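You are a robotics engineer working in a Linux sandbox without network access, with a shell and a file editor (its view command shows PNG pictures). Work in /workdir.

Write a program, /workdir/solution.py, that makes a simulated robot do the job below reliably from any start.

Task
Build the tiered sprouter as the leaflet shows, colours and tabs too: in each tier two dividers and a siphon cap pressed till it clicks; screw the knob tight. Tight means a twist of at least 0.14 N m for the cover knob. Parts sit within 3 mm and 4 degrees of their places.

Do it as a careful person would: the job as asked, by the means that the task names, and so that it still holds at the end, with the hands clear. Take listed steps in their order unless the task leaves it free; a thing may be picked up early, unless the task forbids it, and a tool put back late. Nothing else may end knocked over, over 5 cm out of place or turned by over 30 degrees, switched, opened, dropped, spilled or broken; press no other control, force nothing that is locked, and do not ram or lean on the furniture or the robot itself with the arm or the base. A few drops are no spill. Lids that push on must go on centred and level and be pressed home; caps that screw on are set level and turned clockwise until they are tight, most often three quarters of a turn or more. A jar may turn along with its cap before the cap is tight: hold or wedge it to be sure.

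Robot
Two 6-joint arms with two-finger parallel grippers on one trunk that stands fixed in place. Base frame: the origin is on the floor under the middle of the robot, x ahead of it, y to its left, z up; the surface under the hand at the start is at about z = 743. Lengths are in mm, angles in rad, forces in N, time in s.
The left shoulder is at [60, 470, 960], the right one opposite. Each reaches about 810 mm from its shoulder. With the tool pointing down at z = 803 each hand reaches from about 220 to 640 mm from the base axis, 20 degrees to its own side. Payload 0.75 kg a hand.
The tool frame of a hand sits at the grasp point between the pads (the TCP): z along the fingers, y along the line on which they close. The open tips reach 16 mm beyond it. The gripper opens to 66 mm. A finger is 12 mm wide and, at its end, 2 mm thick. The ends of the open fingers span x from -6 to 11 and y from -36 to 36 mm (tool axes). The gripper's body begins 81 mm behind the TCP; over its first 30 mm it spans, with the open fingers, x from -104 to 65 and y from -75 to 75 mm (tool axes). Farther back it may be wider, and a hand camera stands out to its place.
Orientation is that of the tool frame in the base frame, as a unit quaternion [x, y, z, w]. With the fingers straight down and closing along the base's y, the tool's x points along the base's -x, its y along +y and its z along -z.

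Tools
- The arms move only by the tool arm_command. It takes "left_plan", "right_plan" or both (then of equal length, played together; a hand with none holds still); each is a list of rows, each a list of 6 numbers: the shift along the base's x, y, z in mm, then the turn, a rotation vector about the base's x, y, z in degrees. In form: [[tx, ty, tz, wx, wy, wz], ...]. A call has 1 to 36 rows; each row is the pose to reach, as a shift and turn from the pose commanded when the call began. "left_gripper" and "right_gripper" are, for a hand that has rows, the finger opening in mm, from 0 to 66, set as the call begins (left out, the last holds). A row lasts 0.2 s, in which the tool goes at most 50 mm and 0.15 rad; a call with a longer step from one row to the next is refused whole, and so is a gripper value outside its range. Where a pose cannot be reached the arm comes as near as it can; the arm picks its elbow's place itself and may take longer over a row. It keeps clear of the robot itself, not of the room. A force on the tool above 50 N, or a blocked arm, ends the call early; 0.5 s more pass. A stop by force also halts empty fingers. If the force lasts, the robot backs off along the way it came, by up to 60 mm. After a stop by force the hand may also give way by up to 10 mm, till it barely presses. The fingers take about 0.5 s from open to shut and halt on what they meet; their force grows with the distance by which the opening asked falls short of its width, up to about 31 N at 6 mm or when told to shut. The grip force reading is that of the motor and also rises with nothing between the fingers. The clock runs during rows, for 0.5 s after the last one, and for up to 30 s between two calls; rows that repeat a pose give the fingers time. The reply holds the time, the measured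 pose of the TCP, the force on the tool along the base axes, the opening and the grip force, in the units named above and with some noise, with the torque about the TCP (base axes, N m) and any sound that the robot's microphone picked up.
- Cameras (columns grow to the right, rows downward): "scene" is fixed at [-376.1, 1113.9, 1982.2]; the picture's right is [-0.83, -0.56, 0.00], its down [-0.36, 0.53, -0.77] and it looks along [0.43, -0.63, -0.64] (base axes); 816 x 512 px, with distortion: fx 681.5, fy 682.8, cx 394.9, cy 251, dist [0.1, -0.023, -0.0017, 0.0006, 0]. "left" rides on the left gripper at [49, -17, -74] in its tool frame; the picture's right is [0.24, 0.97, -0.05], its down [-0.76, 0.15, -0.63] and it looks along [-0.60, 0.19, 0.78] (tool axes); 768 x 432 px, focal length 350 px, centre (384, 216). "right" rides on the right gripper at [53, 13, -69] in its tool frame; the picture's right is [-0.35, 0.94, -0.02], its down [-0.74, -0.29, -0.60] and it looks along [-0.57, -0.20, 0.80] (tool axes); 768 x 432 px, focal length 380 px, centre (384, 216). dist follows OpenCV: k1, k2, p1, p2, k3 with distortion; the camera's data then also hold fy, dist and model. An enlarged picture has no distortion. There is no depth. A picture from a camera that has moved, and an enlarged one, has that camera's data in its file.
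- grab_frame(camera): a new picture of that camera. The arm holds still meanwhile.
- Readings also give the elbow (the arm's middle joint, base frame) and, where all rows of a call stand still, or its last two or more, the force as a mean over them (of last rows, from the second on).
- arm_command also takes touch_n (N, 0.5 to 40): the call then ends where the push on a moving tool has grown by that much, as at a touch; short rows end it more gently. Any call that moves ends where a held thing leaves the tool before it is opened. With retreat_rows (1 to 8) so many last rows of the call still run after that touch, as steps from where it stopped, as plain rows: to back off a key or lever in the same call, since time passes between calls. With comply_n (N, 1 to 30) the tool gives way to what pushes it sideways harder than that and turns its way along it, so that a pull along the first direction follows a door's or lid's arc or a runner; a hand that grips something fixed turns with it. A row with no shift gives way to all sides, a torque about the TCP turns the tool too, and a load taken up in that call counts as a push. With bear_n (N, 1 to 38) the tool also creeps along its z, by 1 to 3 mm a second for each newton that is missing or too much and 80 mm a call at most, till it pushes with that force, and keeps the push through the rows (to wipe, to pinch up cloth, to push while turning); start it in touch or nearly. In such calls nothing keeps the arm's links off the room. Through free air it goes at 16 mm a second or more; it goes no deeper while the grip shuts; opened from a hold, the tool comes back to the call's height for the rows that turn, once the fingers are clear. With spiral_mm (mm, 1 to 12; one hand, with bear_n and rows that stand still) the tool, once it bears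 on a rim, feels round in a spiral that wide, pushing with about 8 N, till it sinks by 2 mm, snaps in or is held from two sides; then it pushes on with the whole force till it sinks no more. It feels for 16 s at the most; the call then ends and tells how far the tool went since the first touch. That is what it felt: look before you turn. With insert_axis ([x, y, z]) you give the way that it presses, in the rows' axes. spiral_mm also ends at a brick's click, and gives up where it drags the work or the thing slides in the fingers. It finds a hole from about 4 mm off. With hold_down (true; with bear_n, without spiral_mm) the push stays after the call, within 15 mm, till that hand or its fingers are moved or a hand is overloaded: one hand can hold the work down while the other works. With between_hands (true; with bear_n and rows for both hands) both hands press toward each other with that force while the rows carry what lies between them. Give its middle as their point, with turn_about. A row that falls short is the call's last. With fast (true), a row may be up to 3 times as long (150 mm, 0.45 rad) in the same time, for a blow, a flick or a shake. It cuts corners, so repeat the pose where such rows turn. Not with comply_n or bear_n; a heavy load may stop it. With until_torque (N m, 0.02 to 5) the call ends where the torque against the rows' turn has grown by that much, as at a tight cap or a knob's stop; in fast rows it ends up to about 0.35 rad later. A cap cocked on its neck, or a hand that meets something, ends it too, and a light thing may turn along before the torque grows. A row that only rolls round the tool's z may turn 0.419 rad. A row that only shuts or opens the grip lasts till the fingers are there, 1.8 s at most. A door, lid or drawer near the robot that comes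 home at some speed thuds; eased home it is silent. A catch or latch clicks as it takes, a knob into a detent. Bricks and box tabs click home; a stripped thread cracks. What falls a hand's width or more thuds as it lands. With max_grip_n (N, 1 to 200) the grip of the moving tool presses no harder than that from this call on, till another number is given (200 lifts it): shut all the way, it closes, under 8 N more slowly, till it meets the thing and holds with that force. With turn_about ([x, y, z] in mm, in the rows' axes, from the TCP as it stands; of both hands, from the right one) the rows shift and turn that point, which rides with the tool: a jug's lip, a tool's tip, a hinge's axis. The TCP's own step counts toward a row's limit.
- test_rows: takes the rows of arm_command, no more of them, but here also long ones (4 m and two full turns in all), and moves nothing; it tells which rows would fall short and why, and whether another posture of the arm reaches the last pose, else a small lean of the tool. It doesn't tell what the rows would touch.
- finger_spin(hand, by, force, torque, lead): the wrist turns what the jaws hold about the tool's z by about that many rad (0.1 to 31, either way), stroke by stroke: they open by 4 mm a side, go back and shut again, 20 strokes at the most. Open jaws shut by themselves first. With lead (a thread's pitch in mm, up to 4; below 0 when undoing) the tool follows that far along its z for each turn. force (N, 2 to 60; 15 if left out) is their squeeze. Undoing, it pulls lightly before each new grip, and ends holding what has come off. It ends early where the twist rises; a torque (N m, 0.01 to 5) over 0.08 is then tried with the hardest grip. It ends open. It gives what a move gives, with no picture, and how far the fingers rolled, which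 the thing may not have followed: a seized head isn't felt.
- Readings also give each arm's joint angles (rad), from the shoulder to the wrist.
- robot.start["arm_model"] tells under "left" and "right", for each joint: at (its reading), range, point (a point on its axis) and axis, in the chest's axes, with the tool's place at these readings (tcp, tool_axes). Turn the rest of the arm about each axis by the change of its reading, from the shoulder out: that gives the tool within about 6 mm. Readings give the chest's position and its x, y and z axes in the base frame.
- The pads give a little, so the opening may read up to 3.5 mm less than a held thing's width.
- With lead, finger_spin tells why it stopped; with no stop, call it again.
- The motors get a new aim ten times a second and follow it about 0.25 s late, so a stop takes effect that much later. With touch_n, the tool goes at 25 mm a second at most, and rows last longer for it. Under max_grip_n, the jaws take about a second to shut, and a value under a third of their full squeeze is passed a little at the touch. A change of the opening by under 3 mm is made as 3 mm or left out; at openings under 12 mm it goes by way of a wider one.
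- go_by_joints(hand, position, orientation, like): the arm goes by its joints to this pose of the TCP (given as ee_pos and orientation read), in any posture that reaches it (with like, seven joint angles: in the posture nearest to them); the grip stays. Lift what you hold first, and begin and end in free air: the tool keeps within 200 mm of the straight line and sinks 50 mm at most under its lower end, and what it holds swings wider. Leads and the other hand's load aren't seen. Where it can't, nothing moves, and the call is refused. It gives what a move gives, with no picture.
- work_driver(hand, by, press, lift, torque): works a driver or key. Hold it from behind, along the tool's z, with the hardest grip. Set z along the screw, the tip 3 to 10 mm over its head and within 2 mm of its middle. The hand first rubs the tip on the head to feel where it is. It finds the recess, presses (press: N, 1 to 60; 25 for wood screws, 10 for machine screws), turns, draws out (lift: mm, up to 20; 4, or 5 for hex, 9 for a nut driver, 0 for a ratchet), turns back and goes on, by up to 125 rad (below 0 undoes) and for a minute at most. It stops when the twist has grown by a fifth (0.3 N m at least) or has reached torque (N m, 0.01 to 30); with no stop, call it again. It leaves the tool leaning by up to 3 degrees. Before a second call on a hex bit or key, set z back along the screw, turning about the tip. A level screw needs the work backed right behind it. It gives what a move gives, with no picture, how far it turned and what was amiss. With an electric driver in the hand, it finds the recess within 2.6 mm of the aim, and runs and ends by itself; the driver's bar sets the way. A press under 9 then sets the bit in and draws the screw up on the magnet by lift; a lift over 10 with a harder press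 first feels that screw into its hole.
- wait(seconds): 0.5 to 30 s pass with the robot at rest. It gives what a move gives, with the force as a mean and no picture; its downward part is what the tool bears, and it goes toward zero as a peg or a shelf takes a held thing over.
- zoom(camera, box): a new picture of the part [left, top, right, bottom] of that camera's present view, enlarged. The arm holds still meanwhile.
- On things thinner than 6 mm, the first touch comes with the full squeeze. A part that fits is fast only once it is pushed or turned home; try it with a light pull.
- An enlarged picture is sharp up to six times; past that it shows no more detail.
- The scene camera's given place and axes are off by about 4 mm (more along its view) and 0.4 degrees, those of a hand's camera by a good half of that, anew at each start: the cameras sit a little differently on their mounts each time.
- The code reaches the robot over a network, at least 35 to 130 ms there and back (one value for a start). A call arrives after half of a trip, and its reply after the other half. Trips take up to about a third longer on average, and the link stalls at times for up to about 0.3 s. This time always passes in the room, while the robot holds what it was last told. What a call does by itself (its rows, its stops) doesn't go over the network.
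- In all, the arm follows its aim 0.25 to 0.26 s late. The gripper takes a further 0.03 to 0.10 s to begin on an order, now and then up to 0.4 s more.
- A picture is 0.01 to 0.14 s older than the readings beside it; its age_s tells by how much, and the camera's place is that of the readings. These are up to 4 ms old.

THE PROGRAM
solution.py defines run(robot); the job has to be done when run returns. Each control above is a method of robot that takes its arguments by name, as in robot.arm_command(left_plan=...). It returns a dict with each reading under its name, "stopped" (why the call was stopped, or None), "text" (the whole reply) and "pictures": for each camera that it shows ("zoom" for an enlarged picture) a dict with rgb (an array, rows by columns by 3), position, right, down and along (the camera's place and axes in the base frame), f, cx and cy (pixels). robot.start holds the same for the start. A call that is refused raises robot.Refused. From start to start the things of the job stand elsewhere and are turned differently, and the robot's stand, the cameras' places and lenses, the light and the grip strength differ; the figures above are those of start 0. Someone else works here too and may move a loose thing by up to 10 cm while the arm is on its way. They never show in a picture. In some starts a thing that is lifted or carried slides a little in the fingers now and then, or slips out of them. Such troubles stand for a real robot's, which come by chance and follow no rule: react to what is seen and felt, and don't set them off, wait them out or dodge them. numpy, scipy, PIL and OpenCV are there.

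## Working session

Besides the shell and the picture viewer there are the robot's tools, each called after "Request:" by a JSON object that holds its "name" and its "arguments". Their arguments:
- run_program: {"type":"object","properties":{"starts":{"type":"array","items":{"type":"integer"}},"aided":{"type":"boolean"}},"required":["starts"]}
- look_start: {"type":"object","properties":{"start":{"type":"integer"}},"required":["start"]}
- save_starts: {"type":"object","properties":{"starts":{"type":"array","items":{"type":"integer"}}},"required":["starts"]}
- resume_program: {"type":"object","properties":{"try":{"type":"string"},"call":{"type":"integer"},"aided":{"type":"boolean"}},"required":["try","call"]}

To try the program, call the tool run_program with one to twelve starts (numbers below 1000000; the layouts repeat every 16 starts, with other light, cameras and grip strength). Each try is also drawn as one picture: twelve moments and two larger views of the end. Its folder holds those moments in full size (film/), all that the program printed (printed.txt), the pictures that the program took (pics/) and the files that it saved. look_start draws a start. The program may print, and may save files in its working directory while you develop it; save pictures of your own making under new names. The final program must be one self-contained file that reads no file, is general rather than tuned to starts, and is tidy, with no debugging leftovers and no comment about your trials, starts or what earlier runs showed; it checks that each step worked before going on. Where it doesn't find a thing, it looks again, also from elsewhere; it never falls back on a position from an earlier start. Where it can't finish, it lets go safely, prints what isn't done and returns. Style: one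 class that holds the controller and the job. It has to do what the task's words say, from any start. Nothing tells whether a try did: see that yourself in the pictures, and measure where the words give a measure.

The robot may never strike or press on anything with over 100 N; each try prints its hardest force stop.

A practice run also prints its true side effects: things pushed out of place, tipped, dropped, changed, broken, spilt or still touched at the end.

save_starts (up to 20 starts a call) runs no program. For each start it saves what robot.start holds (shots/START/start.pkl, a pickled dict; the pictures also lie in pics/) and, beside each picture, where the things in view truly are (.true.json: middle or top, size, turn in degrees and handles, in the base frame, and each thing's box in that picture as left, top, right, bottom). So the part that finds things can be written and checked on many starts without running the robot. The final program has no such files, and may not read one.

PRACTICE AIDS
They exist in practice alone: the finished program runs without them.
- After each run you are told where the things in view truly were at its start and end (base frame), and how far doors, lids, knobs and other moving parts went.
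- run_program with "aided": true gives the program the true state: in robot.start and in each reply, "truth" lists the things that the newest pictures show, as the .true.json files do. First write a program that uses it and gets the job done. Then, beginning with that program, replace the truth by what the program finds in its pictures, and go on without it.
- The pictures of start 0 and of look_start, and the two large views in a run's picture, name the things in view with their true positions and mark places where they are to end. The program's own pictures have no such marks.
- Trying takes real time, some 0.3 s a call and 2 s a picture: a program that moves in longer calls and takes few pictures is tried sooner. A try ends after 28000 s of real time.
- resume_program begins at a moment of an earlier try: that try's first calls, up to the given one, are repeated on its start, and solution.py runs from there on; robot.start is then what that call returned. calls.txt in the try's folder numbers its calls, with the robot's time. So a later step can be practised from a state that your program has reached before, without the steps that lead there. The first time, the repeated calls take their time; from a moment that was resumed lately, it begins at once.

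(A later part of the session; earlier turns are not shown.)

```bash
cd /workdir; cat dev/p4*.py
```

```text
    # ------------------------------------------------------------ finding the parts

    def begin(self):
        """Takes both hands to a known commanded pose over their own sides."""
        for arm in self.arms:
            pose = shift(*arm.shoulder) @ turn(Z, -.5 * np.sign(arm.shoulder[Y])) @ shift(290, 0, 45) @ DOWN
            self.go_by_joints(arm, joints_for(arm.shoulder, pose)[0])

    def nearest_arm(self, point):
        return self.left if point[Y] > 0 else self.right

    @staticmethod
    def outward(arm, point):
        return np.arctan2(point[Y] - arm.shoulder[Y], point[X] - arm.shoulder[X])

    def get_bearings(self, view, things):
        """Corrects the camera's place by those of the things that are known and in view."""
        shares = {thing.name: self.sight(view, thing).share for thing in self.known(things)}
        found = []
        for thing in sorted(self.known(things), key=lambda t: (t.tone == 'white') * .3 - shares[t.name]):
            if shares[thing.name] > .5:
                if self.track(thing, [view], least=.72) or (not found and self.relocate(thing, view)):
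                    found.append(thing)
                    if thing is not self.cover and not thing.checked:
                        self.check_mark(thing, view)
        return found

    def scan(self, arm, wanted=()):
        """Takes a wide picture, gets its bearings from the known things in it, and looks for the wanted ones."""
        view = self.look(arm)
        if self.doubt > 1:
            self.album.append(view)
            for finger in arm.fingers.values():
                self.track(finger, [view])
        self.study(view, wanted)

    def study(self, view, wanted):
        self.get_bearings(view, self.large)
        self.discover(view, wanted)
        if self.doubt == 1:
            self.map_ground(view)

    def search(self, things, places):
        """Looks over the table, place by place, till the things are known."""
        for place in places:
            if len(self.known(things)) == len(things):
                return True
            arm = self.nearest_arm(place)
            if self.view_from(arm, (*place, self.level(self.board)), 330, 68):
                self.scan(arm, things)
        return len(self.known(things)) == len(things)

    def check_mark(self, thing, view):
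        """Settles which way round the base or a tier is, if the view shows a side without the label or the tab."""
        mark, tone = (LABEL, 'dark green') if thing is self.base else (TAB, thing.tone)
        missing = []
        for twin in BOTH_WAYS:
            points = apply(self.placing(thing) @ twin, mark)
            seen = self.in_sight(view, points)
            clear = np.linalg.eigvalsh(np.cov(project(view, points)[0].T)).min() > 7
            missing.append(clear * np.mean(seen * (1 - toned(view, points, tone))))
        if not thing.checked and max(missing) > .7 and min(missing) < .45:
            thing.checked = True
            if missing[0] > missing[1]:
                thing.home = thing.home @ BOTH_WAYS[1]
        return missing

    def right_end_shown(self, view, pose):
        """Whether the view shows the knob's green top or its brass hub, as it should at this pose."""
        facing = unit(view.pose[:3, 3] - pose[:3, 3]) @ pose[:3, Z]
        end = apply(self.placing(self.knob, pose), circle(6, KNOB.height * (facing > 0)))
        return abs(facing) < .5 or (toned(view, end, 'dark green').mean() > .3) == (facing > 0)

    def check_stance(self, thing, view):
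        """Settles how a round thing lies, if one way explains a close view clearly better than all others."""
        near = self.middle(thing)
        poses = [pose for stance in thing.model.stances[:2] for pose in self.spot(view, thing, stance, near, 22)[:1]]
        poses += [pose @ self.sized(thing.model.stances[2]) for pose in poses]
        if thing is self.knob:
            poses = [pose for pose in poses if self.right_end_shown(view, pose)]
        results = self.try_poses(thing, view, poses, least=.5)
        rivals = [result.score for result in results if result.pose[:3, Z] @ results[0].pose[:3, Z] < .9]
        thing.checked = bool(results) and results[0].score > max([.7, *rivals]) + .05
        return bool(results)

    def inspect(self, thing):
        """Looks at a thing from several sides till it is clear which way round it is."""
        point = self.middle(thing)
        arm, is_round = self.nearest_arm(point), thing.model.twins is None
        axis = self.pose(thing)[:3, Y]
        bearing = np.arctan2(axis[Y], axis[X]) + np.array([0, pi]) if thing is self.base else self.outward(arm, point)
        for swing in (0, .9, -.9, 1.8):
            if self.view_from(arm, point, 170 if is_round else 270, 45 if thing is self.base else 62, bearing + swing):
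                view = self.look(arm, [thing], 20)
                if is_round:
                    self.check_stance(thing, view)
                elif self.track(thing, [view]):
                    self.check_mark(thing, view)
            if thing.checked:
                return True
        return False

    def survey(self):
        """Finds all parts. Views of the large ones from several sides tell the parts' size and the arms' errors."""
        self.doubt = 4
        self.search(self.large, MIDDLE_PLACES + LEFT_PLACES + RIGHT_PLACES)
        for arm in self.arms:
            self.park(self.other(arm))
            for thing in self.known(self.large):
                point = self.middle(thing)
                if thing is self.base or self.nearest_arm(point) is arm:
                    for swing, distance in ((-.9, 300), (.9, 250)):
                        if self.view_from(arm, point, distance, 60, self.outward(arm, point) + swing):
                            self.scan(arm, self.large)
            if self.view_from(arm, (330, 0, self.level(self.table)), 330, 65):
                self.scan(arm)
        latest = self.reply
        for self.doubt in (2, 1):
            for view in self.album:
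                self.read(view.reply)
                self.study(view, ())
        self.read(latest)
        for arm in self.arms:
            arm.gains = arm.gains * colour_gains([view.rgb for view in self.album if view.arm is arm])
        self.album.clear()
        self.search(self.dividers, RIGHT_PLACES + MIDDLE_PLACES + LEFT_PLACES)
        self.search([*self.caps, self.knob], LEFT_PLACES + MIDDLE_PLACES + RIGHT_PLACES)

    def find(self, thing):
        """Looks for a thing that isn't known, first where it was last, and makes sure which way round it is."""
        if not thing.known and thing.missed < 2:
            near = self.middle(thing)[:2]
            places = sorted(MIDDLE_PLACES + LEFT_PLACES + RIGHT_PLACES, key=lambda place: norm(place - near))
            thing.missed += not self.search([thing], [near] * thing.disturbed + places)
        return thing.known and (thing.checked or thing.model in (COVER, DIVIDER) or self.inspect(thing))

    def lose(self, thing):
        """The thing isn't where it was thought to be."""
        self.put(thing, self.table, self.pose(thing), (1, 1, 1, 0, 0, 0))
        thing.known, thing.checked, thing.disturbed = False, False, True
```

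```bash
cd /workdir; sed -n 1,260p dev/p5.py
```

```text
    # ------------------------------------------------------------ choosing grips and places

    def holds(self, thing):
        """Ways to take a thing as it lies: tool poses in its frame, and the width that each spans."""
        model, pose = thing.model, self.pose(thing)
        if model.twins is not None or lean(pose) < .3:
            return self.sized(model.grips) @ shift(*-TIP), np.full(len(model.grips), model.across * self.size())
        tilts = np.arange(-45, 46, 7.5)
        heading = np.arctan2(pose[Y, Z], pose[X, Z])
        yaws = around(16 if lean(pose) > 2.8 else 4 if abs(lean(pose) - pi / 2) < .3 else 2)
        tips = shift((5 * abs(np.sin(radians(tilts))) - 6) * np.tan(radians(tilts))) @ pinches(shift(z=-6), tilts)
        grips = product(inv(pose) @ shift(*self.middle(thing)), turn(Z, heading + yaws), tips @ shift(*-TIP))
        return grips, np.where(abs(grips[:, Z, Y]) > .7, model.height, model.across) * self.size()

    @staticmethod
    def in_hand(thing, grips):
        """The grips, with a round thing's frame turned about its axis so that it lines up with the fingers."""
        if thing.model.twins is not None:
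            return grips
        roll = np.where(abs(grips[:, Z, Y]) > .7, np.arctan2(grips[:, Y, Z], grips[:, X, Z]),
                        np.arctan2(-grips[:, X, Y], grips[:, Y, Y]))
        return turn(Z, -roll) @ grips

    def effort(self, arm, poses):
        """The cost of holding the tool at the poses and a little above them."""
        return ((self.solve(arm, poses)[1] + self.solve(arm, shift(z=45) @ poses)[1]) / 2 + 2 * (pi - lean(poses)) ** 2
                + norm(poses[:, :2, 3] - arm.shoulder[:2], axis=1) / 500)

    def crowding(self, arm, poses, opening, thing):
        room = self.clearance(arm, poses, opening, but=thing)
        return (np.maximum(7 - room.fingers, 0) / 4) ** 3 + (np.maximum(16 - room.body, 0) / 8) ** 3

    def plan(self, thing, goals, costs=0., limit=25.):
        """The cheapest way to carry the thing to one of the goal poses, or None."""
        takes, widths = self.holds(thing)
        grips, best = self.in_hand(thing, takes), Record(cost=limit, arm=None)
        gapes = widths + thing.model.gape - thing.model.across
        for arm, gape in [(arm, gape) for arm in self.arms for gape in set(gapes)]:
            taking = np.where(gapes == gape, self.effort(arm, self.pose(thing) @ takes), np.inf)
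            usable = np.flatnonzero(taking < best.cost)
            taking[usable] += self.crowding(arm, self.pose(thing) @ takes[usable], gape, thing)
            usable = np.argsort(taking)[:min((taking < best.cost).sum(), 12000 // len(goals))]
            leaves = product(goals, grips[usable])
            totals = self.effort(arm, leaves) + (np.resize(costs, len(goals))[:, None] + taking[usable]).ravel()
            for batch in np.array_split(np.argsort(totals), len(totals) // 60 + 1):
                if not len(batch) or totals[batch[0]] >= best.cost:
                    break
                totals[batch] += self.crowding(arm, leaves[batch], gape, thing)
                if totals[batch].min() < best.cost:
                    goal, grip = divmod(batch[totals[batch].argmin()], len(usable))
                    best = Record(cost=totals[batch].min(), arm=arm, thing=thing, goal=goals[goal], gape=gape,
                                  take=takes[usable[grip]], grip=grips[usable[grip]], width=widths[usable[grip]])
        return best if best.arm else None

    def room_round(self, points, but):
        """How far points lie, seen from above, from all known things but one."""
        taken = np.zeros(CELLS.shape[:2], 'u1')
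        for thing in self.known():
            if thing is not but:
                fill_hull(taken, ((apply(self.placing(thing), thing.model.corners)[:, :2] - MAP_LOW) / MAP_CELL)[:, ::-1], 1)
        return self.distance_to(taken > 0, points)

    def free_spots(self, thing, arm):
        """A few places on even, bare ground in easy reach of the arm."""
        kinds = self.ground_votes.argmax(0)
        even = np.maximum(self.distance_to(kinds != TABLE, CELLS), self.distance_to(kinds != BOARD, CELLS))
        cost = (6 * ramp(even, 30, 8) ** 2 + 3 * ramp(self.room_round(CELLS, thing), 90, 0) ** 2
                + 9 * ramp(self.beyond(CELLS), 0, 60) ** 2 + norm(CELLS - self.middle(thing)[:2], axis=2) / 400)
        reach = norm(CELLS - arm.shoulder[:2], axis=2)
        cost += ((reach - 390) / 130) ** 2
        cost[(even < 10) | (reach > 560)] = np.inf
        spots, costs = [], []
        while len(spots) < 5 and np.isfinite(cost).any():
            cell = np.unravel_index(cost.argmin(), cost.shape)
            spots.append(shift(*CELLS[cell], self.level(self.board if kinds[cell] == BOARD else self.table)))
            costs.append(cost[cell])
            cost[norm(CELLS - CELLS[cell], axis=2) < 45] = np.inf
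        return np.reshape(spots, (-1, 4, 4)), np.array(costs)

    def site_cost(self, poses):
        """How awkward it would be for the arms to build on a base at these poses."""
        left, right = (norm(poses[:, :2, 3] - arm.shoulder[:2], axis=1) for arm in self.arms)
        crosswise = abs((unit(poses[:, :2, 3] - self.right.shoulder[:2]) * poses[:, :2, X]).sum(1))
        rim = apply(self.placing(self.base, poses), np.vstack([rounded(78, 58, 6, 0)[::4], circle(58, 0, count=4)]))
        return ((np.maximum(left - 510, 0) / 35) ** 2 + 2 * ramp(left, 535, 550) + (np.maximum(right - 560, 0) / 70) ** 2
                + (np.maximum(right - 540, 0) * crosswise / 25) ** 2 + 12 * ramp(np.minimum(left, right), 530, 560) ** 2
                + 4 * ramp(self.room_round(rim, self.base).min(1), 35, 0) ** 2)

    def sites(self):
        """Poses for the base on bare table, and their costs."""
        here = self.pose(self.base)
        under = depth_in(BASE, apply(inv(self.placing(self.base)), np.dstack([CELLS, CELLS[..., 0] * 0 + here[Z, 3]]))) < 10
        blocked = (self.ground_votes.argmax(0) != TABLE) & ~under | (self.ground_votes.argmax(0) == BOARD) & ~under
        blocked = cv2.morphologyEx(blocked.astype('u1'), cv2.MORPH_OPEN, np.ones((5, 5))) > 0
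        poses = product(shift(*np.meshgrid(np.arange(280, 520, 10), np.arange(-100, 130, 10)), here[Z, 3]),
                        turn(Z, around(24)))
        corners = apply(self.placing(self.base, poses), block(np.linspace(-78, 78, 9), np.linspace(-58, 58, 7), (0,)))
        costs = (self.site_cost(poses) + 20 * ramp(self.distance_to(blocked, corners).min(1), 14, -2) ** 2
                 + 20 * ramp(self.beyond(poses[:, :3, 3]), -55, -20) ** 2
                 + norm(poses[:, :3, 3] - here[:3, 3], axis=1) / 200 + .3 * (1 - poses[:, :3, X] @ here[:3, X]))
        order = np.argsort(costs)[:40]
        return poses[order], costs[order]

    # ------------------------------------------------------------ handling

    def make_way(self, arm, pose):
        """Takes the other hand away if it is empty and near the pose."""
        other = self.other(arm)
        if not other.held and norm((apply(self.pose(other), (0, 0, -90)) - apply(pose, (0, 0, -90)))[:2]) < 200:
            self.park(other)

    def pick(self, move):
        """Takes the thing and lifts it. False if it has gone from its place or isn't in the fingers."""
        arm, thing = move.arm, move.thing
        self.make_way(arm, self.pose(thing) @ move.take)
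        self.travel(arm, shift(z=15) @ self.pose(thing) @ move.take @ shift(z=-42), OPEN)
        for height in (24, 0):
            seen = self.track(thing, [self.look(arm, [thing])], (1.5, 1.5, .3, 0, 0, .02), .55)
            thing.doubted = bool(height) and not (seen or thing.doubted)
            if thing.doubted:
                self.lose(thing)
                return False
            self.glide(arm, shift(z=height) @ self.pose(thing) @ move.take, tries=3, tolerance=.8, opening=move.gape)
        self.grip(arm, 0)
        if not max(.4 * move.width, move.width - 4) < arm.width < 1.05 * move.width + 2.8:
            self.grip(arm, move.gape)
            self.glide(arm, shift(z=40) @ self.pose(arm))
            self.lose(thing)
            return False
        arm.held, arm.move, move.origin = thing, move, self.pose(thing)
        self.put(thing, arm, self.pose(arm) @ inv(move.grip), GRASP, apply(self.pose(arm), TIP))
        move.bias = arm.bias.copy()
        self.glide(arm, shift(z=25) @ self.pose(arm), tries=3, tolerance=4)
        return self.holding(move)

    def holding(self, move):
        """Whether the thing is still between the fingers."""
        if move.arm.held and move.arm.width < .5 * move.width:
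            move.arm.held = None
            self.lose(move.thing)
        return move.arm.held is not None

    def carrying(self, move, pose):
        """The tool's pose that gives the held thing this one, or as nearly as level as the arm can reach."""
        grip = inv(self.pose(move.thing)) @ self.pose(move.arm)
        swing = change_between(pose @ grip, pose @ move.grip) * (0, 0, 0, 1, 1, 1)
        poses = np.array([nudged(pose, share * swing) @ grip for share in np.linspace(0, 1, 9)])
        return poses[np.argmax(np.r_[np.isfinite(self.solve(move.arm, poses[:-1])[1]), True])]

    def let_go(self, move, parent, pose, deviations):
        arm = move.arm
        self.release(move)
        arm.held, arm.bias = None, move.bias
        self.put(move.thing, parent, pose, deviations)
        self.glide(arm, shift(z=45) @ self.pose(arm))

    def set_down(self, move, rest):
        """Puts the held thing on the ground at the goal, from where it settles into the resting pose."""
        arm, thing = move.arm, move.thing
        self.make_way(arm, self.carrying(move, move.goal))
        self.travel(arm, self.carrying(move, shift(z=18) @ move.goal))
        if not self.holding(move):
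            return False
        if thing is not self.base:
            self.track_held(thing, [self.look(arm, [thing])])
        self.glide(arm, self.carrying(move, shift(z=6) @ move.goal))
        self.glide(arm, self.carrying(move, shift(z=-1.5) @ move.goal), .1, free=False)
        surface, rise, tipped = self.resting(thing)
        self.let_go(move, surface, rest, (3, 3, min(rise, 1.5), .005, .005, .05))
        self.anchor(thing, arm.camera)
        self.grip(arm, OPEN)
        if not self.track(thing, [self.look(arm, [thing])], least=.7):
            self.lose(thing)
        return thing.known

    def stand_by(self, move):
        """Puts the free hand where it sees the support and is out of the working hand's way."""
        watcher, point = self.other(move.arm), apply(self.placing(move.support), (0, 0, 30))
        self.make_way(watcher, shift(*point) @ DOWN)
        sweep = turn(Z, around(10 if move.thing is self.knob else 1))
        move.arm.bound_for = product(shift(z=(0, 45, 90)), self.over(move), sweep, move.grip)
        corners = move.thing.model.corners
        details = apply(self.placing(move.thing, self.over(move)), block(*np.linspace(corners.min(0), corners.max(0), 3).T))
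        self.view_from(watcher, point, 310, 40, self.outward(watcher, point), details)
        move.arm.bound_for = []

    def watcher(self, move):
        """The free arm, back at its post if it had to make way."""
        if self.other(move.arm).parked:
            self.stand_by(move)
        return self.other(move.arm)

    def find_stack(self, move):
        """Makes sure, before the working hand shades it, of where the stack stands."""
        watcher = self.watcher(move)
        for least, elevation, swing in ((.55, 55, 0), (.45, 65, .7), (.4, 50, -.7), (.35, 75, 0)):
            self.loosen(self.base, SKID)
            if self.track(move.support, [self.look(watcher, [move.support])], least=least):
                return
            point = self.middle(move.support)
            self.view_from(watcher, point, 380, elevation, self.outward(watcher, point) + swing)
            view, memory = self.look(watcher), self.remember(self.base)
            self.loosen(self.base, (40, 40, 0, 0, 0, .2))
            if not self.relocate(move.support, view, 140):
                self.recall(self.base, memory)
                self.loosen(self.base, 4 * SKID)
                self.track(move.support, [view])
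            self.stand_by(move)
        raise GiveUp(f'the {move.support.name} was not found again')

    def watch(self, move, touched=False):
        """Measures with both cameras how the thing stands to its support. False if it isn't seen."""
        views = [self.look(arm, [move.support, move.thing], 10) for arm in (self.watcher(move), move.arm)]
        slack = 4 if touched else 1
        found = self.track_held(move.thing, views, slack) if move.arm.held else self.track(move.thing, views)
        if found and move.support is not self.base:
            for slack in (.2 * slack, 3):
                self.loosen(self.base, slack * SKID)
                if self.track(move.support, views, least=.4):
                    break
        return found

    def over(self, move, height=0.):
        """The thing's pose at some height over its place."""
        return self.pose(move.support) @ shift(z=height * self.size()) @ move.place

    def misfit(self, move):
        """How far the thing is beside its place, how high over it its highest foot is, and how much it leans."""
        model, miss = move.thing.model, change_between(self.over(move), self.pose(move.thing))
        corners = apply(inv(self.over(move)) @ self.placing(move.thing), model.corners)
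        return Record(aside=norm(miss[:2]) + (model.twins is not None) * model.radius * abs(miss[5]) / 2,
                      height=miss[Z] / self.size(), top=(corners[:, Z] / self.size() - model.corners[:, Z]).max(),
                      lean=norm(miss[3:5]))

    def steer(self, move, height, pace, aside=UPRIGHT, **options):
        return self.glide(move.arm, self.carrying(move, self.over(move, height) @ aside), pace, **options)

    def line_up(self, move, height, aside, touched):
        """Brings the held thing, by sight, level and to some height over its place."""
        for _ in range(3):
            self.steer(move, height, .2, aside, tries=2, tolerance=1)
            if not (self.holding(move) and self.watch(move, touched)):
                break
            if self.misfit(move).aside < 3 and self.misfit(move).lean < .03:
                break
        return self.holding(move)

    def close_in(self, move, gate, aside):
        """Brings the held thing, by the joint readings, to where sinking a little takes it through the gate."""
        slope = at_point(joint_twists(links(move.arm.shoulder, move.arm.joints)), self.over(move, gate)[:3, 3])[:3, 1]
        drift = slope[:2] / slope[Z]
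        for step in range(7):
            miss = change_between(self.over(move, gate) @ aside, self.pose(move.thing))
            if step and norm(miss[:2] - drift * miss[Z]) + move.thing.model.radius * abs(miss[5]) / 2 < .45 + .05 * step:
                break
            above = np.clip(miss[Z] - 1.2, 2, 5)
            self.glide(move.arm, self.carrying(move, shift(*drift * above, above) @ self.over(move, gate) @ aside), .1)

    def knob_caught(self, move):
```

```bash
cd /workdir; sed -n 260,490p dev/p5.py; cat dev/p6.py
```

```text
    def knob_caught(self, move):
        """Whether the held knob has caught on its thread: then the cover follows a light pull."""
        arm, start = move.arm, self.pose(move.arm)
        self.glide(arm, shift(z=4) @ start, .05, tries=2, tolerance=.6, free=False)
        lift, level, memory = self.level(arm) - start[Z, 3], self.level(self.cover), self.remember(self.cover)
        self.track(self.cover, [self.look(one, [self.cover]) for one in self.arms], (.7, .7, 4, .02, .02, .005), .4)
        rise = self.level(self.cover) - level
        self.recall(self.cover, memory)
        self.glide(arm, start, .05, free=False)
        return rise > max(lift / 2, 1)

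    def is_past(self, move, gate):
        """Whether the held thing has got below the height at which its way is narrow."""
        if self.misfit(move).top < gate - 1 or move.thing is self.knob:
            self.watch(move, True)
        if move.thing is self.knob:
            return self.knob_caught(move) or self.misfit(move).top < gate - 3.5
        return self.misfit(move).top < gate - 1.8

    def thread(self, move, gate, spread):
        """Tries, a little differently each time, to get the held thing through a narrow part of its way."""
        for attempt, aside in enumerate(shift(*spread * FEELERS.T)):
            if not self.line_up(move, gate + 6, aside, attempt > 0):
                return False
            self.close_in(move, gate, aside)
            self.sink(move.arm, self.misfit(move).height - gate + 5)
            for radius in move.thing.model.stirs:
                if self.holding(move) and self.misfit(move).height > gate - 3.3:
                    back = (self.over(move) @ aside - self.pose(move.thing))[:2, 3]
                    self.stir(move.arm, radius, (*.7 * back, -.6))
            if self.holding(move) and self.is_past(move, gate):
                return True
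        return False

    def lower(self, move, spread):
        """Brings the held thing down to its place on the support."""
        gates = move.thing.model.gates
        self.travel(move.arm, self.carrying(move, self.over(move, gates[0] + 22)))
        if not (self.holding(move) and self.watch(move) and all(self.thread(move, gate, spread) for gate in gates)):
            return False
        if move.thing is self.knob:
            return True
        self.steer(move, -1.5, .08, free=False)
        for push in (12, 17):
            if self.holding(move) and self.misfit(move).height > 2.5:
                self.bear(move.arm, push)
        return self.holding(move) and self.misfit(move).height < 3.2

    def snap(self, arm):
        """Pushes down harder and harder till a click is heard, or till the fingers slide."""
        level = self.level(arm)
        for push in (16, 23, 30, 36, 41):
            if not self.clicked() and not arm.adrift and self.level(arm) > level - 4:
                self.bear(arm, push)

    def clicked(self):
        return 'snap' in self.sounds or 'click' in self.sounds

    def approach(self, move):
        """Brings the handier hand, as upright as it can be, over a thing that stands in its place."""
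        grips = self.holds(move.thing)[0]
        poses = self.over(move) @ grips
        costs = np.array([self.solve(arm, shift(z=12) @ poses)[1] + self.crowding(arm, poses, move.gape, move.thing)
                          + 20 * (pi - lean(poses)) + (arm is not move.arm) for arm in self.arms])
        side, grip = np.unravel_index(costs.argmin(), costs.shape)
        changed, move.arm, move.grip = self.arms[side] is not move.arm, self.arms[side], grips[grip]
        if changed:
            self.stand_by(move)
        self.travel(move.arm, self.over(move, 45) @ move.grip, move.gape)

    def press(self, move, push):
        """Presses on a cap's bevel with both fingertips, which centre on it and drive it down as they close."""
        arm, pose = move.arm, self.over(move, 10.5) @ move.grip
        self.glide(arm, shift(z=8) @ pose, tries=2, tolerance=1, opening=22 * self.size())
        self.glide(arm, pose, .1, tries=4)
        self.grip(arm, 13 * self.size())
        self.sink(arm, 5)
        for force in (12, push):
            self.bear(arm, force)
        self.grip(arm, 9.5 * self.size())
        self.snap(arm)
        self.grip(arm, 14 * self.size())
        self.release(move)
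        self.glide(arm, shift(z=35) @ pose)

    def click_home(self, move):
        """Presses the held cap, which is on its stem, till it clicks: in the grip, then from above."""
        self.snap(move.arm)
        self.let_go(move, move.support, self.over(move), (.5, .5, .5, .008, .008, 0))
        for push in (15, 21, 27, 18, 31):
            if self.clicked():
                return True
            self.approach(move)
            self.find_stack(move)
            if not self.watch(move, True):
                self.lose(move.thing)
                return False
            self.press(move, push)
        return self.clicked()

    def watch_knob(self, move):
        """Measures how high the knob stands on its stud, and the cover to the base. False if the knob isn't seen."""
        views = [self.look(self.watcher(move), [self.base, self.cover, self.knob], 20), self.look(move.arm)]
        for slack in (.5, 3, 10):
            self.loosen(self.base, slack * SKID)
            if self.track(self.cover, views, (1.5, 1.5, .2, .002, .002, .01)):
                break
        self.track(self.base, views[:1], least=.4)
        return self.track(self.knob, views, (.1, .1, 1, 0, 0, 0), .5)

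    def shear(self):
        """The shift and the turn that would bring the cover straight over the base."""
        misses = [change_between(self.pose(self.cover), self.pose(self.base) @ twin) for twin in BOTH_WAYS]
        return min(misses, key=lambda miss: abs(miss[5])) * (1, 1, 0, 0, 0, 1)

    def take_knob(self, move, roll):
        """Grips the knob on its stud with the wrist at this roll, drawing it a little toward the base's middle."""
        arm, shear = move.arm, self.shear()[:3]
        pose = shift(*shear / max(2, norm(shear))) @ self.over(move, self.misfit(move).height) @ move.grip
        self.follow(arm, [np.r_[arm.joints[:5], roll]])
        self.glide(arm, pose @ turn(Z, roll - self.solve(arm, pose)[0][5]), tries=4, tolerance=.6)
        self.grip(arm, 0)

    def release(self, move):
        self.follow(move.arm, [move.arm.joints], free=False)
        self.grip(move.arm, move.gape)

    def roll(self, arm, angle):
        """Turns the wrist clockwise and returns the twist that is felt."""
        self.send(arm, [arm.aim + (0, 0, 0, 0, 0, angle)])
        return self.reply[f'{arm.name}_torque'][Z]

    def stroke(self, move, idle):
        """Turns the knob as far as the wrist goes, in short steps when its seat is near. True once it resists."""
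        arm = move.arm
        step = 2 * ROLL / (3 if self.misfit(move).height > 2.8 else 24)
        self.sink(arm, 1.5)
        for _ in range(round((ROLL - arm.joints[5]) / step)):
            if self.roll(arm, step) > idle + .06 and np.mean([self.roll(arm, .02) for _ in range(2)]) > idle + .05:
                return True
        return False

    def tighten(self, move, idle):
        """Twists the seated knob, and bears down if need be so that the stack does not turn along. True once tight."""
        arm, twists, level = move.arm, [0, 0], self.level(move.arm)
        for push in (0, 0, 13, 19, 25):
            if arm.joints[5] > ROLL or self.level(arm) < level - 1.5:
                break
            if push:
                self.bear(arm, push)
            twists += [self.roll(arm, .04) - idle for _ in range(3)]
            if np.mean(twists[-3:]) > 1.6 * TIGHT:
                break
        return np.convolve(twists, np.ones(3) / 3).max() > 1.3 * TIGHT

    def straighten(self, move):
        """Takes up the play that the turning has left between the cover and the base."""
        for _ in range(3):
            if norm(self.shear()) > 2 or abs(self.shear()[5]) > .04:
                self.take_knob(move, np.clip(move.arm.joints[5], -2, 2))
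                self.glide(move.arm, nudged(self.pose(move.arm), .8 * self.shear()), .05, tries=2, free=False)
                self.release(move)
                self.watch_knob(move)

    def screw(self, move):
        """Lets go of the knob on its stud and screws it down, stroke by stroke. False if it has come off."""
        self.let_go(move, self.cover, self.over(move, 7), (.3, .3, 1.5, .01, .01, 0))
        self.approach(move)
        if pi - lean(move.grip) > .01:
            raise GiveUp('the knob is too far away to be turned')
        arm, seen, tight, idle = move.arm, self.watch_knob(move), False, None
        for _ in range(14):
            if tight or not seen:
                break
            self.take_knob(move, -ROLL)
            idle = np.mean([self.roll(arm, .04) for _ in range(6)][1:]) if idle is None else idle
            tight = self.stroke(move, idle) and self.tighten(move, idle)
            self.release(move)
            seen = self.watch_knob(move)
        if tight:
            self.straighten(move)
        self.release(move)
        self.glide(arm, shift(z=45) @ self.pose(arm))
        if not (tight or seen):
            self.lose(self.knob)
        elif not tight or self.misfit(move).height > 2.5:
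            raise GiveUp('the knob does not screw down tight')
        return tight

    def hold_aside(self, move):
        """Takes the held thing away from over the stack."""
        arm, point = move.arm, self.middle(move.support)
        if norm((self.middle(move.thing) - point)[:2]) < 130:
            clear = move.thing.model.gates[0] + 25
            self.glide(arm, shift(z=max(clear - self.misfit(move).height, 0)) @ self.pose(arm), .15)
            self.travel(arm, shift(*180 * unit((arm.shoulder - point)[:2])) @ self.over(move, clear) @ move.grip)

    def seat(self, move):
        """Sets the held thing into its place and lets it go. Tells whether it then sits right."""
        arm, thing = move.arm, move.thing
        self.sounds = ''
        for spread in (1.6, 3.2, 2.2) if thing in self.large else (1, 2, 1.4):
            self.hold_aside(move)
            self.find_stack(move)
            lowered = self.lower(move, spread)
            if not arm.held:
                return False
            if lowered:
                break
        else:
            self.hold_aside(move)
            raise GiveUp(f'the {thing.name} does not go in')
        if thing is self.knob:
            return self.screw(move)
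        if thing.model is CAP:
            return self.click_home(move)
        self.let_go(move, move.support, self.pose(thing), (1, 1, 1.5, .02, .02, .01))
        self.grip(arm, OPEN)
        if not self.watch(move, True):
            self.view_from(arm, self.middle(thing), 250, 60)
            self.loosen(thing, (2, 2, 3, .05, .05, .03))
            if not self.watch(move, True):
                return False
        if max(self.misfit(move).aside, self.misfit(move).top) > 4:
            return False
        aside = change_between(self.over(move), self.pose(thing)) * (.7, .7, 0, 0, 0, .7)
        self.put(thing, move.support, nudged(self.over(move), aside), (.7, .7, .2, .001, .001, .005))
        return True

    # ------------------------------------------------------------ the job

    def place_base(self):
        """Moves the base, if need be, to where both hands can work on it."""
        for _ in range(5):
            if not self.find(self.base):
                continue
            sites, costs = self.sites()
            if self.site_cost(self.pose(self.base)[None])[0] < costs[0] + .5:
                return
            move = self.plan(self.base, sites, costs)
            if not move or (self.pick(move) and self.set_down(move, move.goal)):
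                return
        raise GiveUp('the base was not found')

    def gauge_base(self):
        """Lets each camera see the base from two sides, so that both arms agree on its place."""
        point = self.middle(self.base)
        for arm in sorted(self.arms, key=lambda arm: norm(self.pose(arm)[:3, 3] - point)):
            self.make_way(arm, shift(*point) @ DOWN)
            for swing in (-.7, .7):
                if self.view_from(arm, point, 240, 55, self.outward(arm, point) + swing):
                    self.track(self.base, [self.look(arm, [self.base])], least=.7)

    def plan_restaging(self, thing):
        """A way to move a thing to a handy spot: upright if it can be, else lying so that it can be stood up next."""
        arm, is_round = self.nearest_arm(self.middle(thing)), thing.model.twins is None
        spots, costs = self.free_spots(thing, arm)
        spots, costs = product(spots, turn(Z, around(12))), np.repeat(costs, 12)
        leans = radians([(0, 0), (-8, 0), (8, 0), (-16, 0), (16, 0), (-90, -90), (90, 90), (-105, -90), (105, 90)])
        goals, rests = (product(spots, turn(Y, angles if is_round else 0.)) for angles in leans.T)
        for poses in (goals, rests):
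            poses[:, Z, 3] += poses[:, Z, 3] - apply(self.placing(thing, poses), thing.model.corners)[..., Z].min(1)
        room = self.room_round(apply(self.placing(thing, rests), thing.model.corners), thing).min(1)
        costs = np.repeat(costs, len(goals) // len(spots)) + 15 * (lean(goals) - lean(rests)) ** 2 + 30 * ramp(room, 20, 0)
        if is_round:
            lying = rests[lean(rests) > 1]
            raising = product(shift(*self.middle(thing, lying).T) @ turn(Z, np.arctan2(lying[:, Y, Z], lying[:, X, Z])),
                              turn(Y, radians(41)), BOTH_WAYS, DOWN @ shift(z=4) @ shift(*-TIP))
            raising = self.effort(arm, raising) + self.crowding(arm, raising, thing.model.gape, thing)
            costs[lean(rests) > 1] += 6 + raising.reshape(-1, 2).min(1)
        move = self.plan(thing, goals, costs, 50)
        if move:
            move.rest = rests[abs(goals - move.goal).sum((1, 2)).argmin()]
        return move

    def restage(self, things):
        """Moves the easiest of the things, none of which can be fitted from where it lies, to a better place."""
        move = min(filter(None, map(self.plan_restaging, things)), key=lambda move: move.cost, default=None)
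        if things and not move:
            raise GiveUp(f'the {things[0].name} cannot be reached')
        if move and self.pick(move):
            self.set_down(move, move.rest)

    def choose(self, found, support, place):
        """The best way to bring one of the things to the place, or None."""
        moves = []
        for thing in found:
            if lean(self.pose(thing)) < .3:
                is_round = thing.model.twins is None
                goals = self.pose(support) @ self.sized(place) @ (turn(Z, around(24)) if is_round else thing.model.twins)
                watcher = self.other(self.nearest_arm(self.middle(thing)))
                hiding = (unit(goals[:, :2, 3] - watcher.shoulder[:2]) * goals[:, :2, Y]).sum(1) ** 2
                moves.append(self.plan(thing, goals, hiding * is_round))
        return min(filter(None, moves), key=lambda move: move.cost, default=None)

    def at_hand(self, choices, support):
        """The loose ones among the choices whose poses are sure; just that one, if one is already on the support."""
        loose = [thing for thing in choices if not thing.fitted]
        for thing in loose:
            if thing.disturbed or not self.known(loose):
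                self.find(thing)
        return [thing for thing in loose if thing.parent is support] or list(filter(self.find, self.known(loose)))

    def add(self, choices, support, place):
        """Fits one of the choices at a place on the support."""
        for _ in range(12):
            found = self.at_hand(choices, support)
            move = self.choose(found, support, place)
            if not move:
                self.restage(found)
                continue
            move.support, move.place = support, inv(self.pose(support)) @ move.goal
            self.stand_by(move)
            if move.thing.parent is support:
                self.find_stack(move)
            if self.pick(move) and self.seat(move):
                move.thing.fitted = True
                return
        raise GiveUp(f'the {choices[0].model.name} could not be fitted')

    def steps(self):
        support, place = self.base, shift(z=36)
        for tier in self.tiers:
            yield [tier], support, place
            yield self.dividers, tier, shift(-SLOT_X, 0, 8)
            yield self.dividers, tier, shift(SLOT_X, 0, 8)
            yield self.caps, tier, shift(STEM_X, 0, 10)
            support, place = tier, shift(z=34) @ turn(Z, pi)
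        yield [self.cover], support, place
        yield [self.knob], self.cover, shift(z=21)

    def build(self):
        self.begin()
        try:
            self.survey()
            self.place_base()
            self.gauge_base()
            for step in self.steps():
                self.add(*step)
            print('The sprouter is built and its knob is tight.')
        except (GiveUp, self.robot.Refused) as trouble:
            missing = [thing.name for thing in self.parts if not thing.fitted and thing is not self.base]
            print(f'Stopped: {trouble}. Not fitted: {", ".join(missing)}.')
            for arm in self.arms:
                if arm.held:
                    arm.move.goal = arm.move.origin
                    self.set_down(arm.move, arm.move.origin)
        for arm in self.arms:
            self.park(arm)


def run(robot):
    Builder(robot).build()
```

```bash
cd /workdir; cat dev/dbg.py; cat tmp/lg.sh tmp/su.py mk.sh tmp/ov.sh tmp/ed.py
```

```text
# ======================================================== development only
import os, pickle, time, sys, traceback, copy
np.set_printoptions(precision=1, suppress=True, linewidth=200)
LOG = None
def log(*a):
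    global LOG
    if LOG is None: LOG = open('log.txt', 'w') if not os.environ.get('OFFLINE') else sys.stdout
    print(*a, file=LOG, flush=True)
class Tap:
    def __init__(s, robot, n=0): s.r = robot; s.start = robot.start; s.Refused = robot.Refused; s.n = n; s.truth = robot.start.get('truth'); s.clock = 0
    def __getattr__(s, name):
        def call(**kw):
            if s.clock > 2500: raise TimeoutError('dev time limit')
            out = getattr(s.r, name)(**kw); s.n += 1; s.clock = out.get('clock', s.clock)
            if out.get('truth') and out['pictures']:
                new = out['truth']; many = ('bed divider', 'siphon cap')
                s.truth = new + [t for t in (s.truth or []) if not any(u['name'] == t['name'] and (t['name'] not in many or norm(np.subtract(u['centre'], t['centre'])) < 6) for u in new)]
            extra = [l for l in out['text'].split('\n') if not l.startswith(('clock', 'left', 'right', 'chest', 'truth'))] if not out['pictures'] else []
            if out.get('stopped') or extra: log(f'  #{s.n} {name}:', out.get('stopped'), ' | '.join(extra)[:400])
            return out
        return call
def overlay(b, sights, im=None):
    for s in sights:
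        if not hasattr(s.view, 'im'): s.view.im = np.ascontiguousarray((255 * np.clip(s.view.rgb[..., ::-1] / 255, 0, 1) ** .8).astype('u1'))
        s.view.pose = b.pose(s.view.arm.camera)
        for p, w in zip(project(s.view, apply(b.placing(s.thing), s.points))[0], s.weights):
            cv2.circle(s.view.im, tuple(np.clip(p * 16, -9e4, 9e4).astype(int).tolist()), 14, (255, 80, 0) if w > .5 else (255, 0, 255), -1, cv2.LINE_AA, 4)
        cv2.imwrite(f'ov/{s.view.n:04d}.jpg', s.view.im)
TRUE = {'base': ('sprouter base', (0, -.9, 21)), 'cover': ('sprouter cover', (0, 0, 15.5)), 'knob': ('cover knob', (0, 0, 9.5)), 'divider': ('bed divider', (0, 0, 12)), 'siphon': ('siphon cap', (0, 0, 10))}
class Dbg(Builder):
    def dump(s, name, **more):
        d = {k: v for k, v in s.__dict__.items() if k not in ('robot', 'reply')}
        if name.isdigit(): d.update(album=[], ground_votes=s.ground_votes.astype('f2'))
        pickle.dump((d, more), open(f'snap/{name}.pkl', 'wb'))
    def look(s, arm, *a, **k):
        v = Builder.look(s, arm, *a, **k); v.n = s.robot.n
        s.dump(f'{v.n:04d}', arm=arm.name, f=v.f, centre=v.centre, truth=s.robot.truth)
        return v
    def off(s, thing):
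        name, c = TRUE.get(thing.name.split()[0], (thing.name, (9, 0, 20)))
        p = apply(s.placing(thing), c); T = [t for t in (s.robot.truth or []) if t['name'] == name]
        if not T: return f'at {p}'
        t = min(T, key=lambda t: norm(p - t['centre'])); M = s.pose(thing); per = 360 if thing.model in (TIER, BASE) else 180
        dy = (np.degrees(np.arctan2(M[1, 0], M[0, 0])) - t['yaw'] + per / 2) % per - per / 2
        return f"at {p.round()} err {p - t['centre']}" + (f' yaw {dy:.1f}' if thing.model.twins is not None else '') + f" tilt {np.degrees(lean(M)):.1f}/{t.get('tilt')}"
    def fit(s, thing, views, *a):
        t0 = time.process_time(); r = Builder.fit(s, thing, views, *a)
        if r.sights and os.path.isdir('ov'): overlay(s, r.sights)
        if thing.sized or r.quality < .6:
            line = (f'  #{[v.n for v in views]} {"".join(v.arm.name[0] for v in views)} {thing.name}: q {r.quality:.2f} sc {r.score:.2f} sh {r.share:.2f} su {r.surprise:.0f} ' + (s.off(thing) if thing.sized else ''))
            if getattr(s, 'hush', None) is None: log(line)
            else: s.hush.append(((r.quality + r.score) / 2 - r.surprise / 200, line))
        return r
    def check_mark(s, thing, view):
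        was = thing.checked; r = Builder.check_mark(s, thing, view)
        if not was and thing.checked: log('    mark', thing.name, np.round(r, 2).tolist(), thing.checked)
        return r
    def plan(s, thing, goals, *a, **k):
        t0 = time.process_time(); m = Builder.plan(s, thing, goals, *a, **k)
        if m: log(f'    plan {thing.name}: {m.arm.name} cost {m.cost:.1f} tilts {180 - np.degrees(lean(s.pose(thing) @ m.take)):.0f} {180 - np.degrees(lean(m.goal @ m.grip)):.0f} w {m.width:.1f} goal {m.goal[:3, 3].round()} lean {np.degrees(lean(m.goal)):.0f} yaw {np.degrees(np.arctan2(m.goal[1, 0], m.goal[0, 0])):.0f} cpu {time.process_time() - t0:.1f}')
        else: log('    plan', thing.name, None)
        return m
    def glide(s, arm, pose, *a, **k):
        n = s.robot.n; r = Builder.glide(s, arm, pose, *a, **k); m = change_between(pose, s.pose(arm))
        log(f'    glide x{s.robot.n - n} off {m[:3]} {np.degrees(m[3:])} F {arm.force} w {arm.width}')
        return r
    def follow(s, arm, waypoints, *a, **k):
        before = [arm.joints.copy(), arm.aim.copy(), np.array(waypoints[-1]) - ([arm.joints, *waypoints][-2])]; r = Builder.follow(s, arm, waypoints, *a, **k)
        open('moves.txt', 'a').write(' '.join(map(str, np.r_[arm is s.left, k.get('free', True) and r, bool(arm.held) and arm.held.model.radius, (a or [1])[0], np.ravel(before), waypoints[-1], arm.aim, arm.joints, arm.force].round(6))) + '\n')
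        if abs(arm.joints - waypoints[-1]).max() > .03: log('    !! lag', ((arm.joints - waypoints[-1]) * 1e3).round(), arm.force)
        return r
    def bear(s, arm, push):
        p = s.pose(arm); r = Builder.bear(s, arm, push); R = turn(Z, arm.joints[0])[:3, :3]
        log(f'    #{s.robot.n} bear {push}: moved {(s.pose(arm) - p)[:3, 3] @ R} z {s.level(arm):.1f} F {arm.force @ R} w {arm.width} tilt {180 - np.degrees(lean(p)):.0f}', s.reply.get('heard') or '')
        return r
    def stir(s, arm, radius, *a):
        p = s.pose(arm); h = s.misfit(arm.move).height; r = Builder.stir(s, arm, radius, *a); R = turn(Z, arm.joints[0])[:3, :3]
        log(f'    #{s.robot.n} stir {radius}: moved {(s.pose(arm) - p)[:3, 3] @ R} h {h:.1f} -> {s.misfit(arm.move).height:.1f} off {(s.pose(arm.held) - s.over(arm.move))[:2, 3] @ R[:2, :2]} F {arm.force @ R}')
        return r
    def is_past(s, move, gate):
        m = s.misfit(move); R = turn(Z, move.arm.joints[0])[:2, :2]; o = (s.pose(move.thing) - s.over(move))[:2, 3] @ R; r = Builder.is_past(s, move, gate)
        log(f'    #{s.robot.n} past {gate} {r}: h {m.height:.1f} top {m.top:.1f} -> {s.misfit(move).top:.1f} off {o} -> {(s.pose(move.thing) - s.over(move))[:2, 3] @ R}')
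        return r
    def route(s, *a):
        r = Builder.route(s, *a)
        if r.lack > 25: log(f'    route lack {r.lack:.0f} hindered {r.hindered}')
        return r
    def track_held(s, thing, views, *a):
        s.hush = []; r = Builder.track_held(s, thing, views, *a); lines = s.hush; s.hush = None
        for l in lines[:1]: log(l[1])
        if len(lines) > 1: log('  searched' + max(lines[1:])[1])
        return r
    def grip(s, arm, *a, **k):
        r = Builder.grip(s, arm, *a, **k); log(f'    #{s.robot.n} grip {a} w {arm.width} N {s.reply[arm.name + "_grasp_force"]} F {arm.force}')
        return r
    def watch(s, move, *a):
        r = Builder.watch(s, move, *a); m = change_between(move.place, inv(s.pose(move.support)) @ s.pose(move.thing))
        log(f'    watch {r} off {m[:3]} {np.degrees(m[3:])} inhand {s.state[move.thing.at] * np.repeat([1, 57.3], 3)}')
        return r
    def roll(s, arm, a):
        r = Builder.roll(s, arm, a)
        if r > .08 or a > 1: log(f'    #{s.robot.n} roll {a:.2f} q5 {arm.joints[5]:.2f} T {r} F {arm.force} z {s.pose(arm)[2, 3]:.1f}', s.reply.get('heard') or '')
        return r
    def watch_knob(s, move):
        r = Builder.watch_knob(s, move); T = {t['name']: t for t in s.robot.truth or []}
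        log(f'    watch_knob {r} h {s.misfit(move).height:.1f} shear {s.shear()[[0, 1, 5]] * (1, 1, 57.3)} tool off {(s.pose(move.arm) - s.over(move) @ move.grip)[:3, 3]}', np.subtract(T['sprouter base']['centre'], T['sprouter cover']['centre'])[:2] + .9 * s.pose(s.base)[:2, 1] if T else '')
        return r
    def report(s):
        log('   size', s.size(), 'table', s.level(s.table), 'board', s.level(s.board))
        for t in s.known(): log('   =', t.name, t.checked, s.off(t), 'axis yaw', round(np.degrees(np.arctan2(*s.pose(t)[1::-1, 2]))) if t.model.twins is None else '')
        log('   unknown', [t.name for t in s.parts if not t.known])
def traced(name, snap=False):
    f = getattr(Builder, name, None)
    if f is None: return
    def g(s, *a, **k):
        brief = lambda v: v if isinstance(v, bool) else v.name if hasattr(v, 'name') else [brief(w) for w in v] if isinstance(v, list) and len(v) < 4 else v[:3, 3].round().tolist() if np.ndim(v) == 2 and np.shape(v) == (4, 4) else np.round(v, 2).tolist() if isinstance(v, (int, float, tuple)) or (isinstance(v, np.ndarray) and v.size < 4) else v if isinstance(v, str) else '.'
        n = s.robot.n; log(f'#{n} t={s.robot.clock:.0f} cpu={time.process_time():.0f} {name}', *[brief(v) for v in a])
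        if snap: s.dump(f'{name}_{n:04d}', args=a)
        r = f(s, *a, **k)
        if isinstance(r, (bool, np.bool_)) and not r: log(f'  #{s.robot.n} {name} FAILED')
        return r
    setattr(Dbg, name, g)
def restore(path, robot=None):
    d, more = pickle.load(open(path, 'rb')); b = Dbg.__new__(Dbg); b.sounds = ''; b.__dict__.update(d); b.robot = robot or Record(n=0, clock=0, truth=more.get('truth'))
    for t in b.parts: t.model = {'base': BASE, 'cover': COVER, 'knob': KNOB, 'divider': DIVIDER, 'siphon': CAP}.get(t.name.split()[0], TIER)
    for t in b.parts: t.doubted = getattr(t, 'doubted', False); t.missed = getattr(t, 'missed', 0)
    for a in b.arms:
        a.parked = getattr(a, 'parked', False); a.adrift = getattr(a, 'adrift', False)
        for k, f in a.fingers.items(): f.model = FINGERS[k]
    return b, more
_print = print
def print(*a, **k):
    _print(*a, **k)
    if not k and a and str(a[0]).startswith('Stopped'): log('GIVEUP', a[0].split('. Not')[0][9:])
def run(robot):
    os.makedirs('ov', exist_ok=True); os.makedirs('snap', exist_ok=True); cv2.setNumThreads(1)
    if RESUME:
        b, more = restore(RESUME, Tap(robot, int(RESUME[-8:-4]))); b.read(robot.start); globals()['args'] = more.get('args')
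    else: b = Dbg(Tap(robot))
    try: exec(MAIN, {**globals(), "b": b})
    except Exception: log(traceback.format_exc()); print(traceback.format_exc()[-150:])
    b.dump(f'end_{b.robot.n:04d}'); log('END', b.robot.n, b.robot.clock, 'cpu', time.process_time())
for n in 'search inspect view_from park pick set_down line_up press let_go lose approach knob_caught'.split(): traced(n)
for n in 'survey place_base add seat thread screw stroke tighten restage'.split(): traced(n, True)
#!/bin/bash
# lg.sh run [from-call] [to-call] [level]: level 0 = steps only, 1 = + watch/push, 2 = all
f=$(ls -d /workdir/runs/$1*)/log.txt
awk -v a=${2:-0} -v b=${3:-99999} '{ if (match($0,/#\[?[0-9]+/)) { s=substr($0,RSTART,RLENGTH); gsub(/[^0-9]/,"",s); n=s+0 } if (n>=a && n<=b) print }' $f |
case ${4:-1} in 0) grep -v "^    glide\|: q \|^    watch\|view_from\| grip \|^    plan divider\|let_go\| park\| inspect";; 1) grep -v "^    glide\|: q \|view_from\|^    plan divider\|let_go\| park" | sed 's/inhand.*//';; *) cat;; esac | sed 's/np.float64//; s/cpu=[0-9]* //' | cut -c1-${W:-170}
# summary of runs: one line per add
import sys,glob,re
for f in sorted(sum((glob.glob(f'/workdir/runs/{a}*/log.txt') if '_' not in a else [f'/workdir/runs/{a}/log.txt'] for a in sys.argv[1:]),[]),key=lambda f:(f[:18],len(f),f)):
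    out=''; 
    for l in open(f):
        m=re.match(r'#(\d+) t=(\d+) cpu=\d+ (\w+) ?(.*)',l)
        if m:
            n,t,k,a=m.groups()
            if k=='add': out+=f" |{n} "+('D' if a.startswith('.') else 'C' if 'siphon' in a else 'K' if 'knob' in a else 'V' if a.startswith("['cover") else 'T')
            elif k=='place_base': out+=f'{n} B'
            else: out+={'pick':'p','lose':'L','restage':'r','line_up':'.','thread':':','press':'P','set_down':'s','stroke':'o','tighten':'t','search':'?' if out else '','unstack':'U','knob_caught':'k'}.get(k,'')
        elif 'seat FAILED' in l: out+='X'
        elif ' stir ' in l: out+='~'
        elif '!! lag' in l: out+='!'
        elif re.match(r'  #\d+ arm_command: (?!None)',l): out+='#'
        elif 'thud' in l and 'arm_command' in l: out+='*'
        elif l.startswith('END'): out+=' '+' '.join(l.split()[:3])
        elif 'Error' in l or l.startswith('GIVEUP'): out+=' '+l.strip()[:90]
    print(f.split('/')[3][:3]+'/'+f.split('/')[3][9:],re.sub(r'\.{5,}',lambda m:f'({len(m.group())})',out))
#!/bin/bash
# mk.sh final | mk.sh [main code] [resume snapshot]
cd /workdir
if [ "$1" = final ]; then cat dev/p[1-9].py > solution.py; else
cat dev/p[1-9].py dev/dbg.py > solution.py
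python3 - "${1:-b.build()}" "$2" >> solution.py <<'P'
import sys,os
print('MAIN =',repr(sys.argv[1])); print('RESUME =',repr(os.path.abspath(sys.argv[2]) if sys.argv[2] else None))
P
cp solution.py tmp/sol.py
fi
python3 -c "import runpy; runpy.run_path('solution.py')"
#!/bin/bash
# ov.sh run cols width n...
r=$1; c=$2; w=$3; shift 3; f=""; for n in "$@"; do f="$f $(ls /workdir/runs/$r*/ov/$(printf %04d $n).jpg)"; done; python3 /workdir/tmp/mont.py $c $w $f
def sub(path, old, new, count=1):
    s = open(path).read()
    assert s.count(old) >= 1, (path, old[:60], 'missing')
    assert count != 1 or s.count(old) == 1, (path, old[:60], s.count(old))
    open(path, 'w').write(s.replace(old, new))
def method(path, name, new):
    import re
    s = open(path).read()
    m = re.search(r'^( *)def %s\(.*?(?=^\1(?:def |@|# ---)|^\S|\Z)' % name, s, re.S | re.M)
    assert m, (path, name)
    body = m.group(0); tail = body[len(body.rstrip('\n')):]
    open(path, 'w').write(s[:m.start()] + (new.strip('\n') + tail if new else '') + s[m.end():])
```

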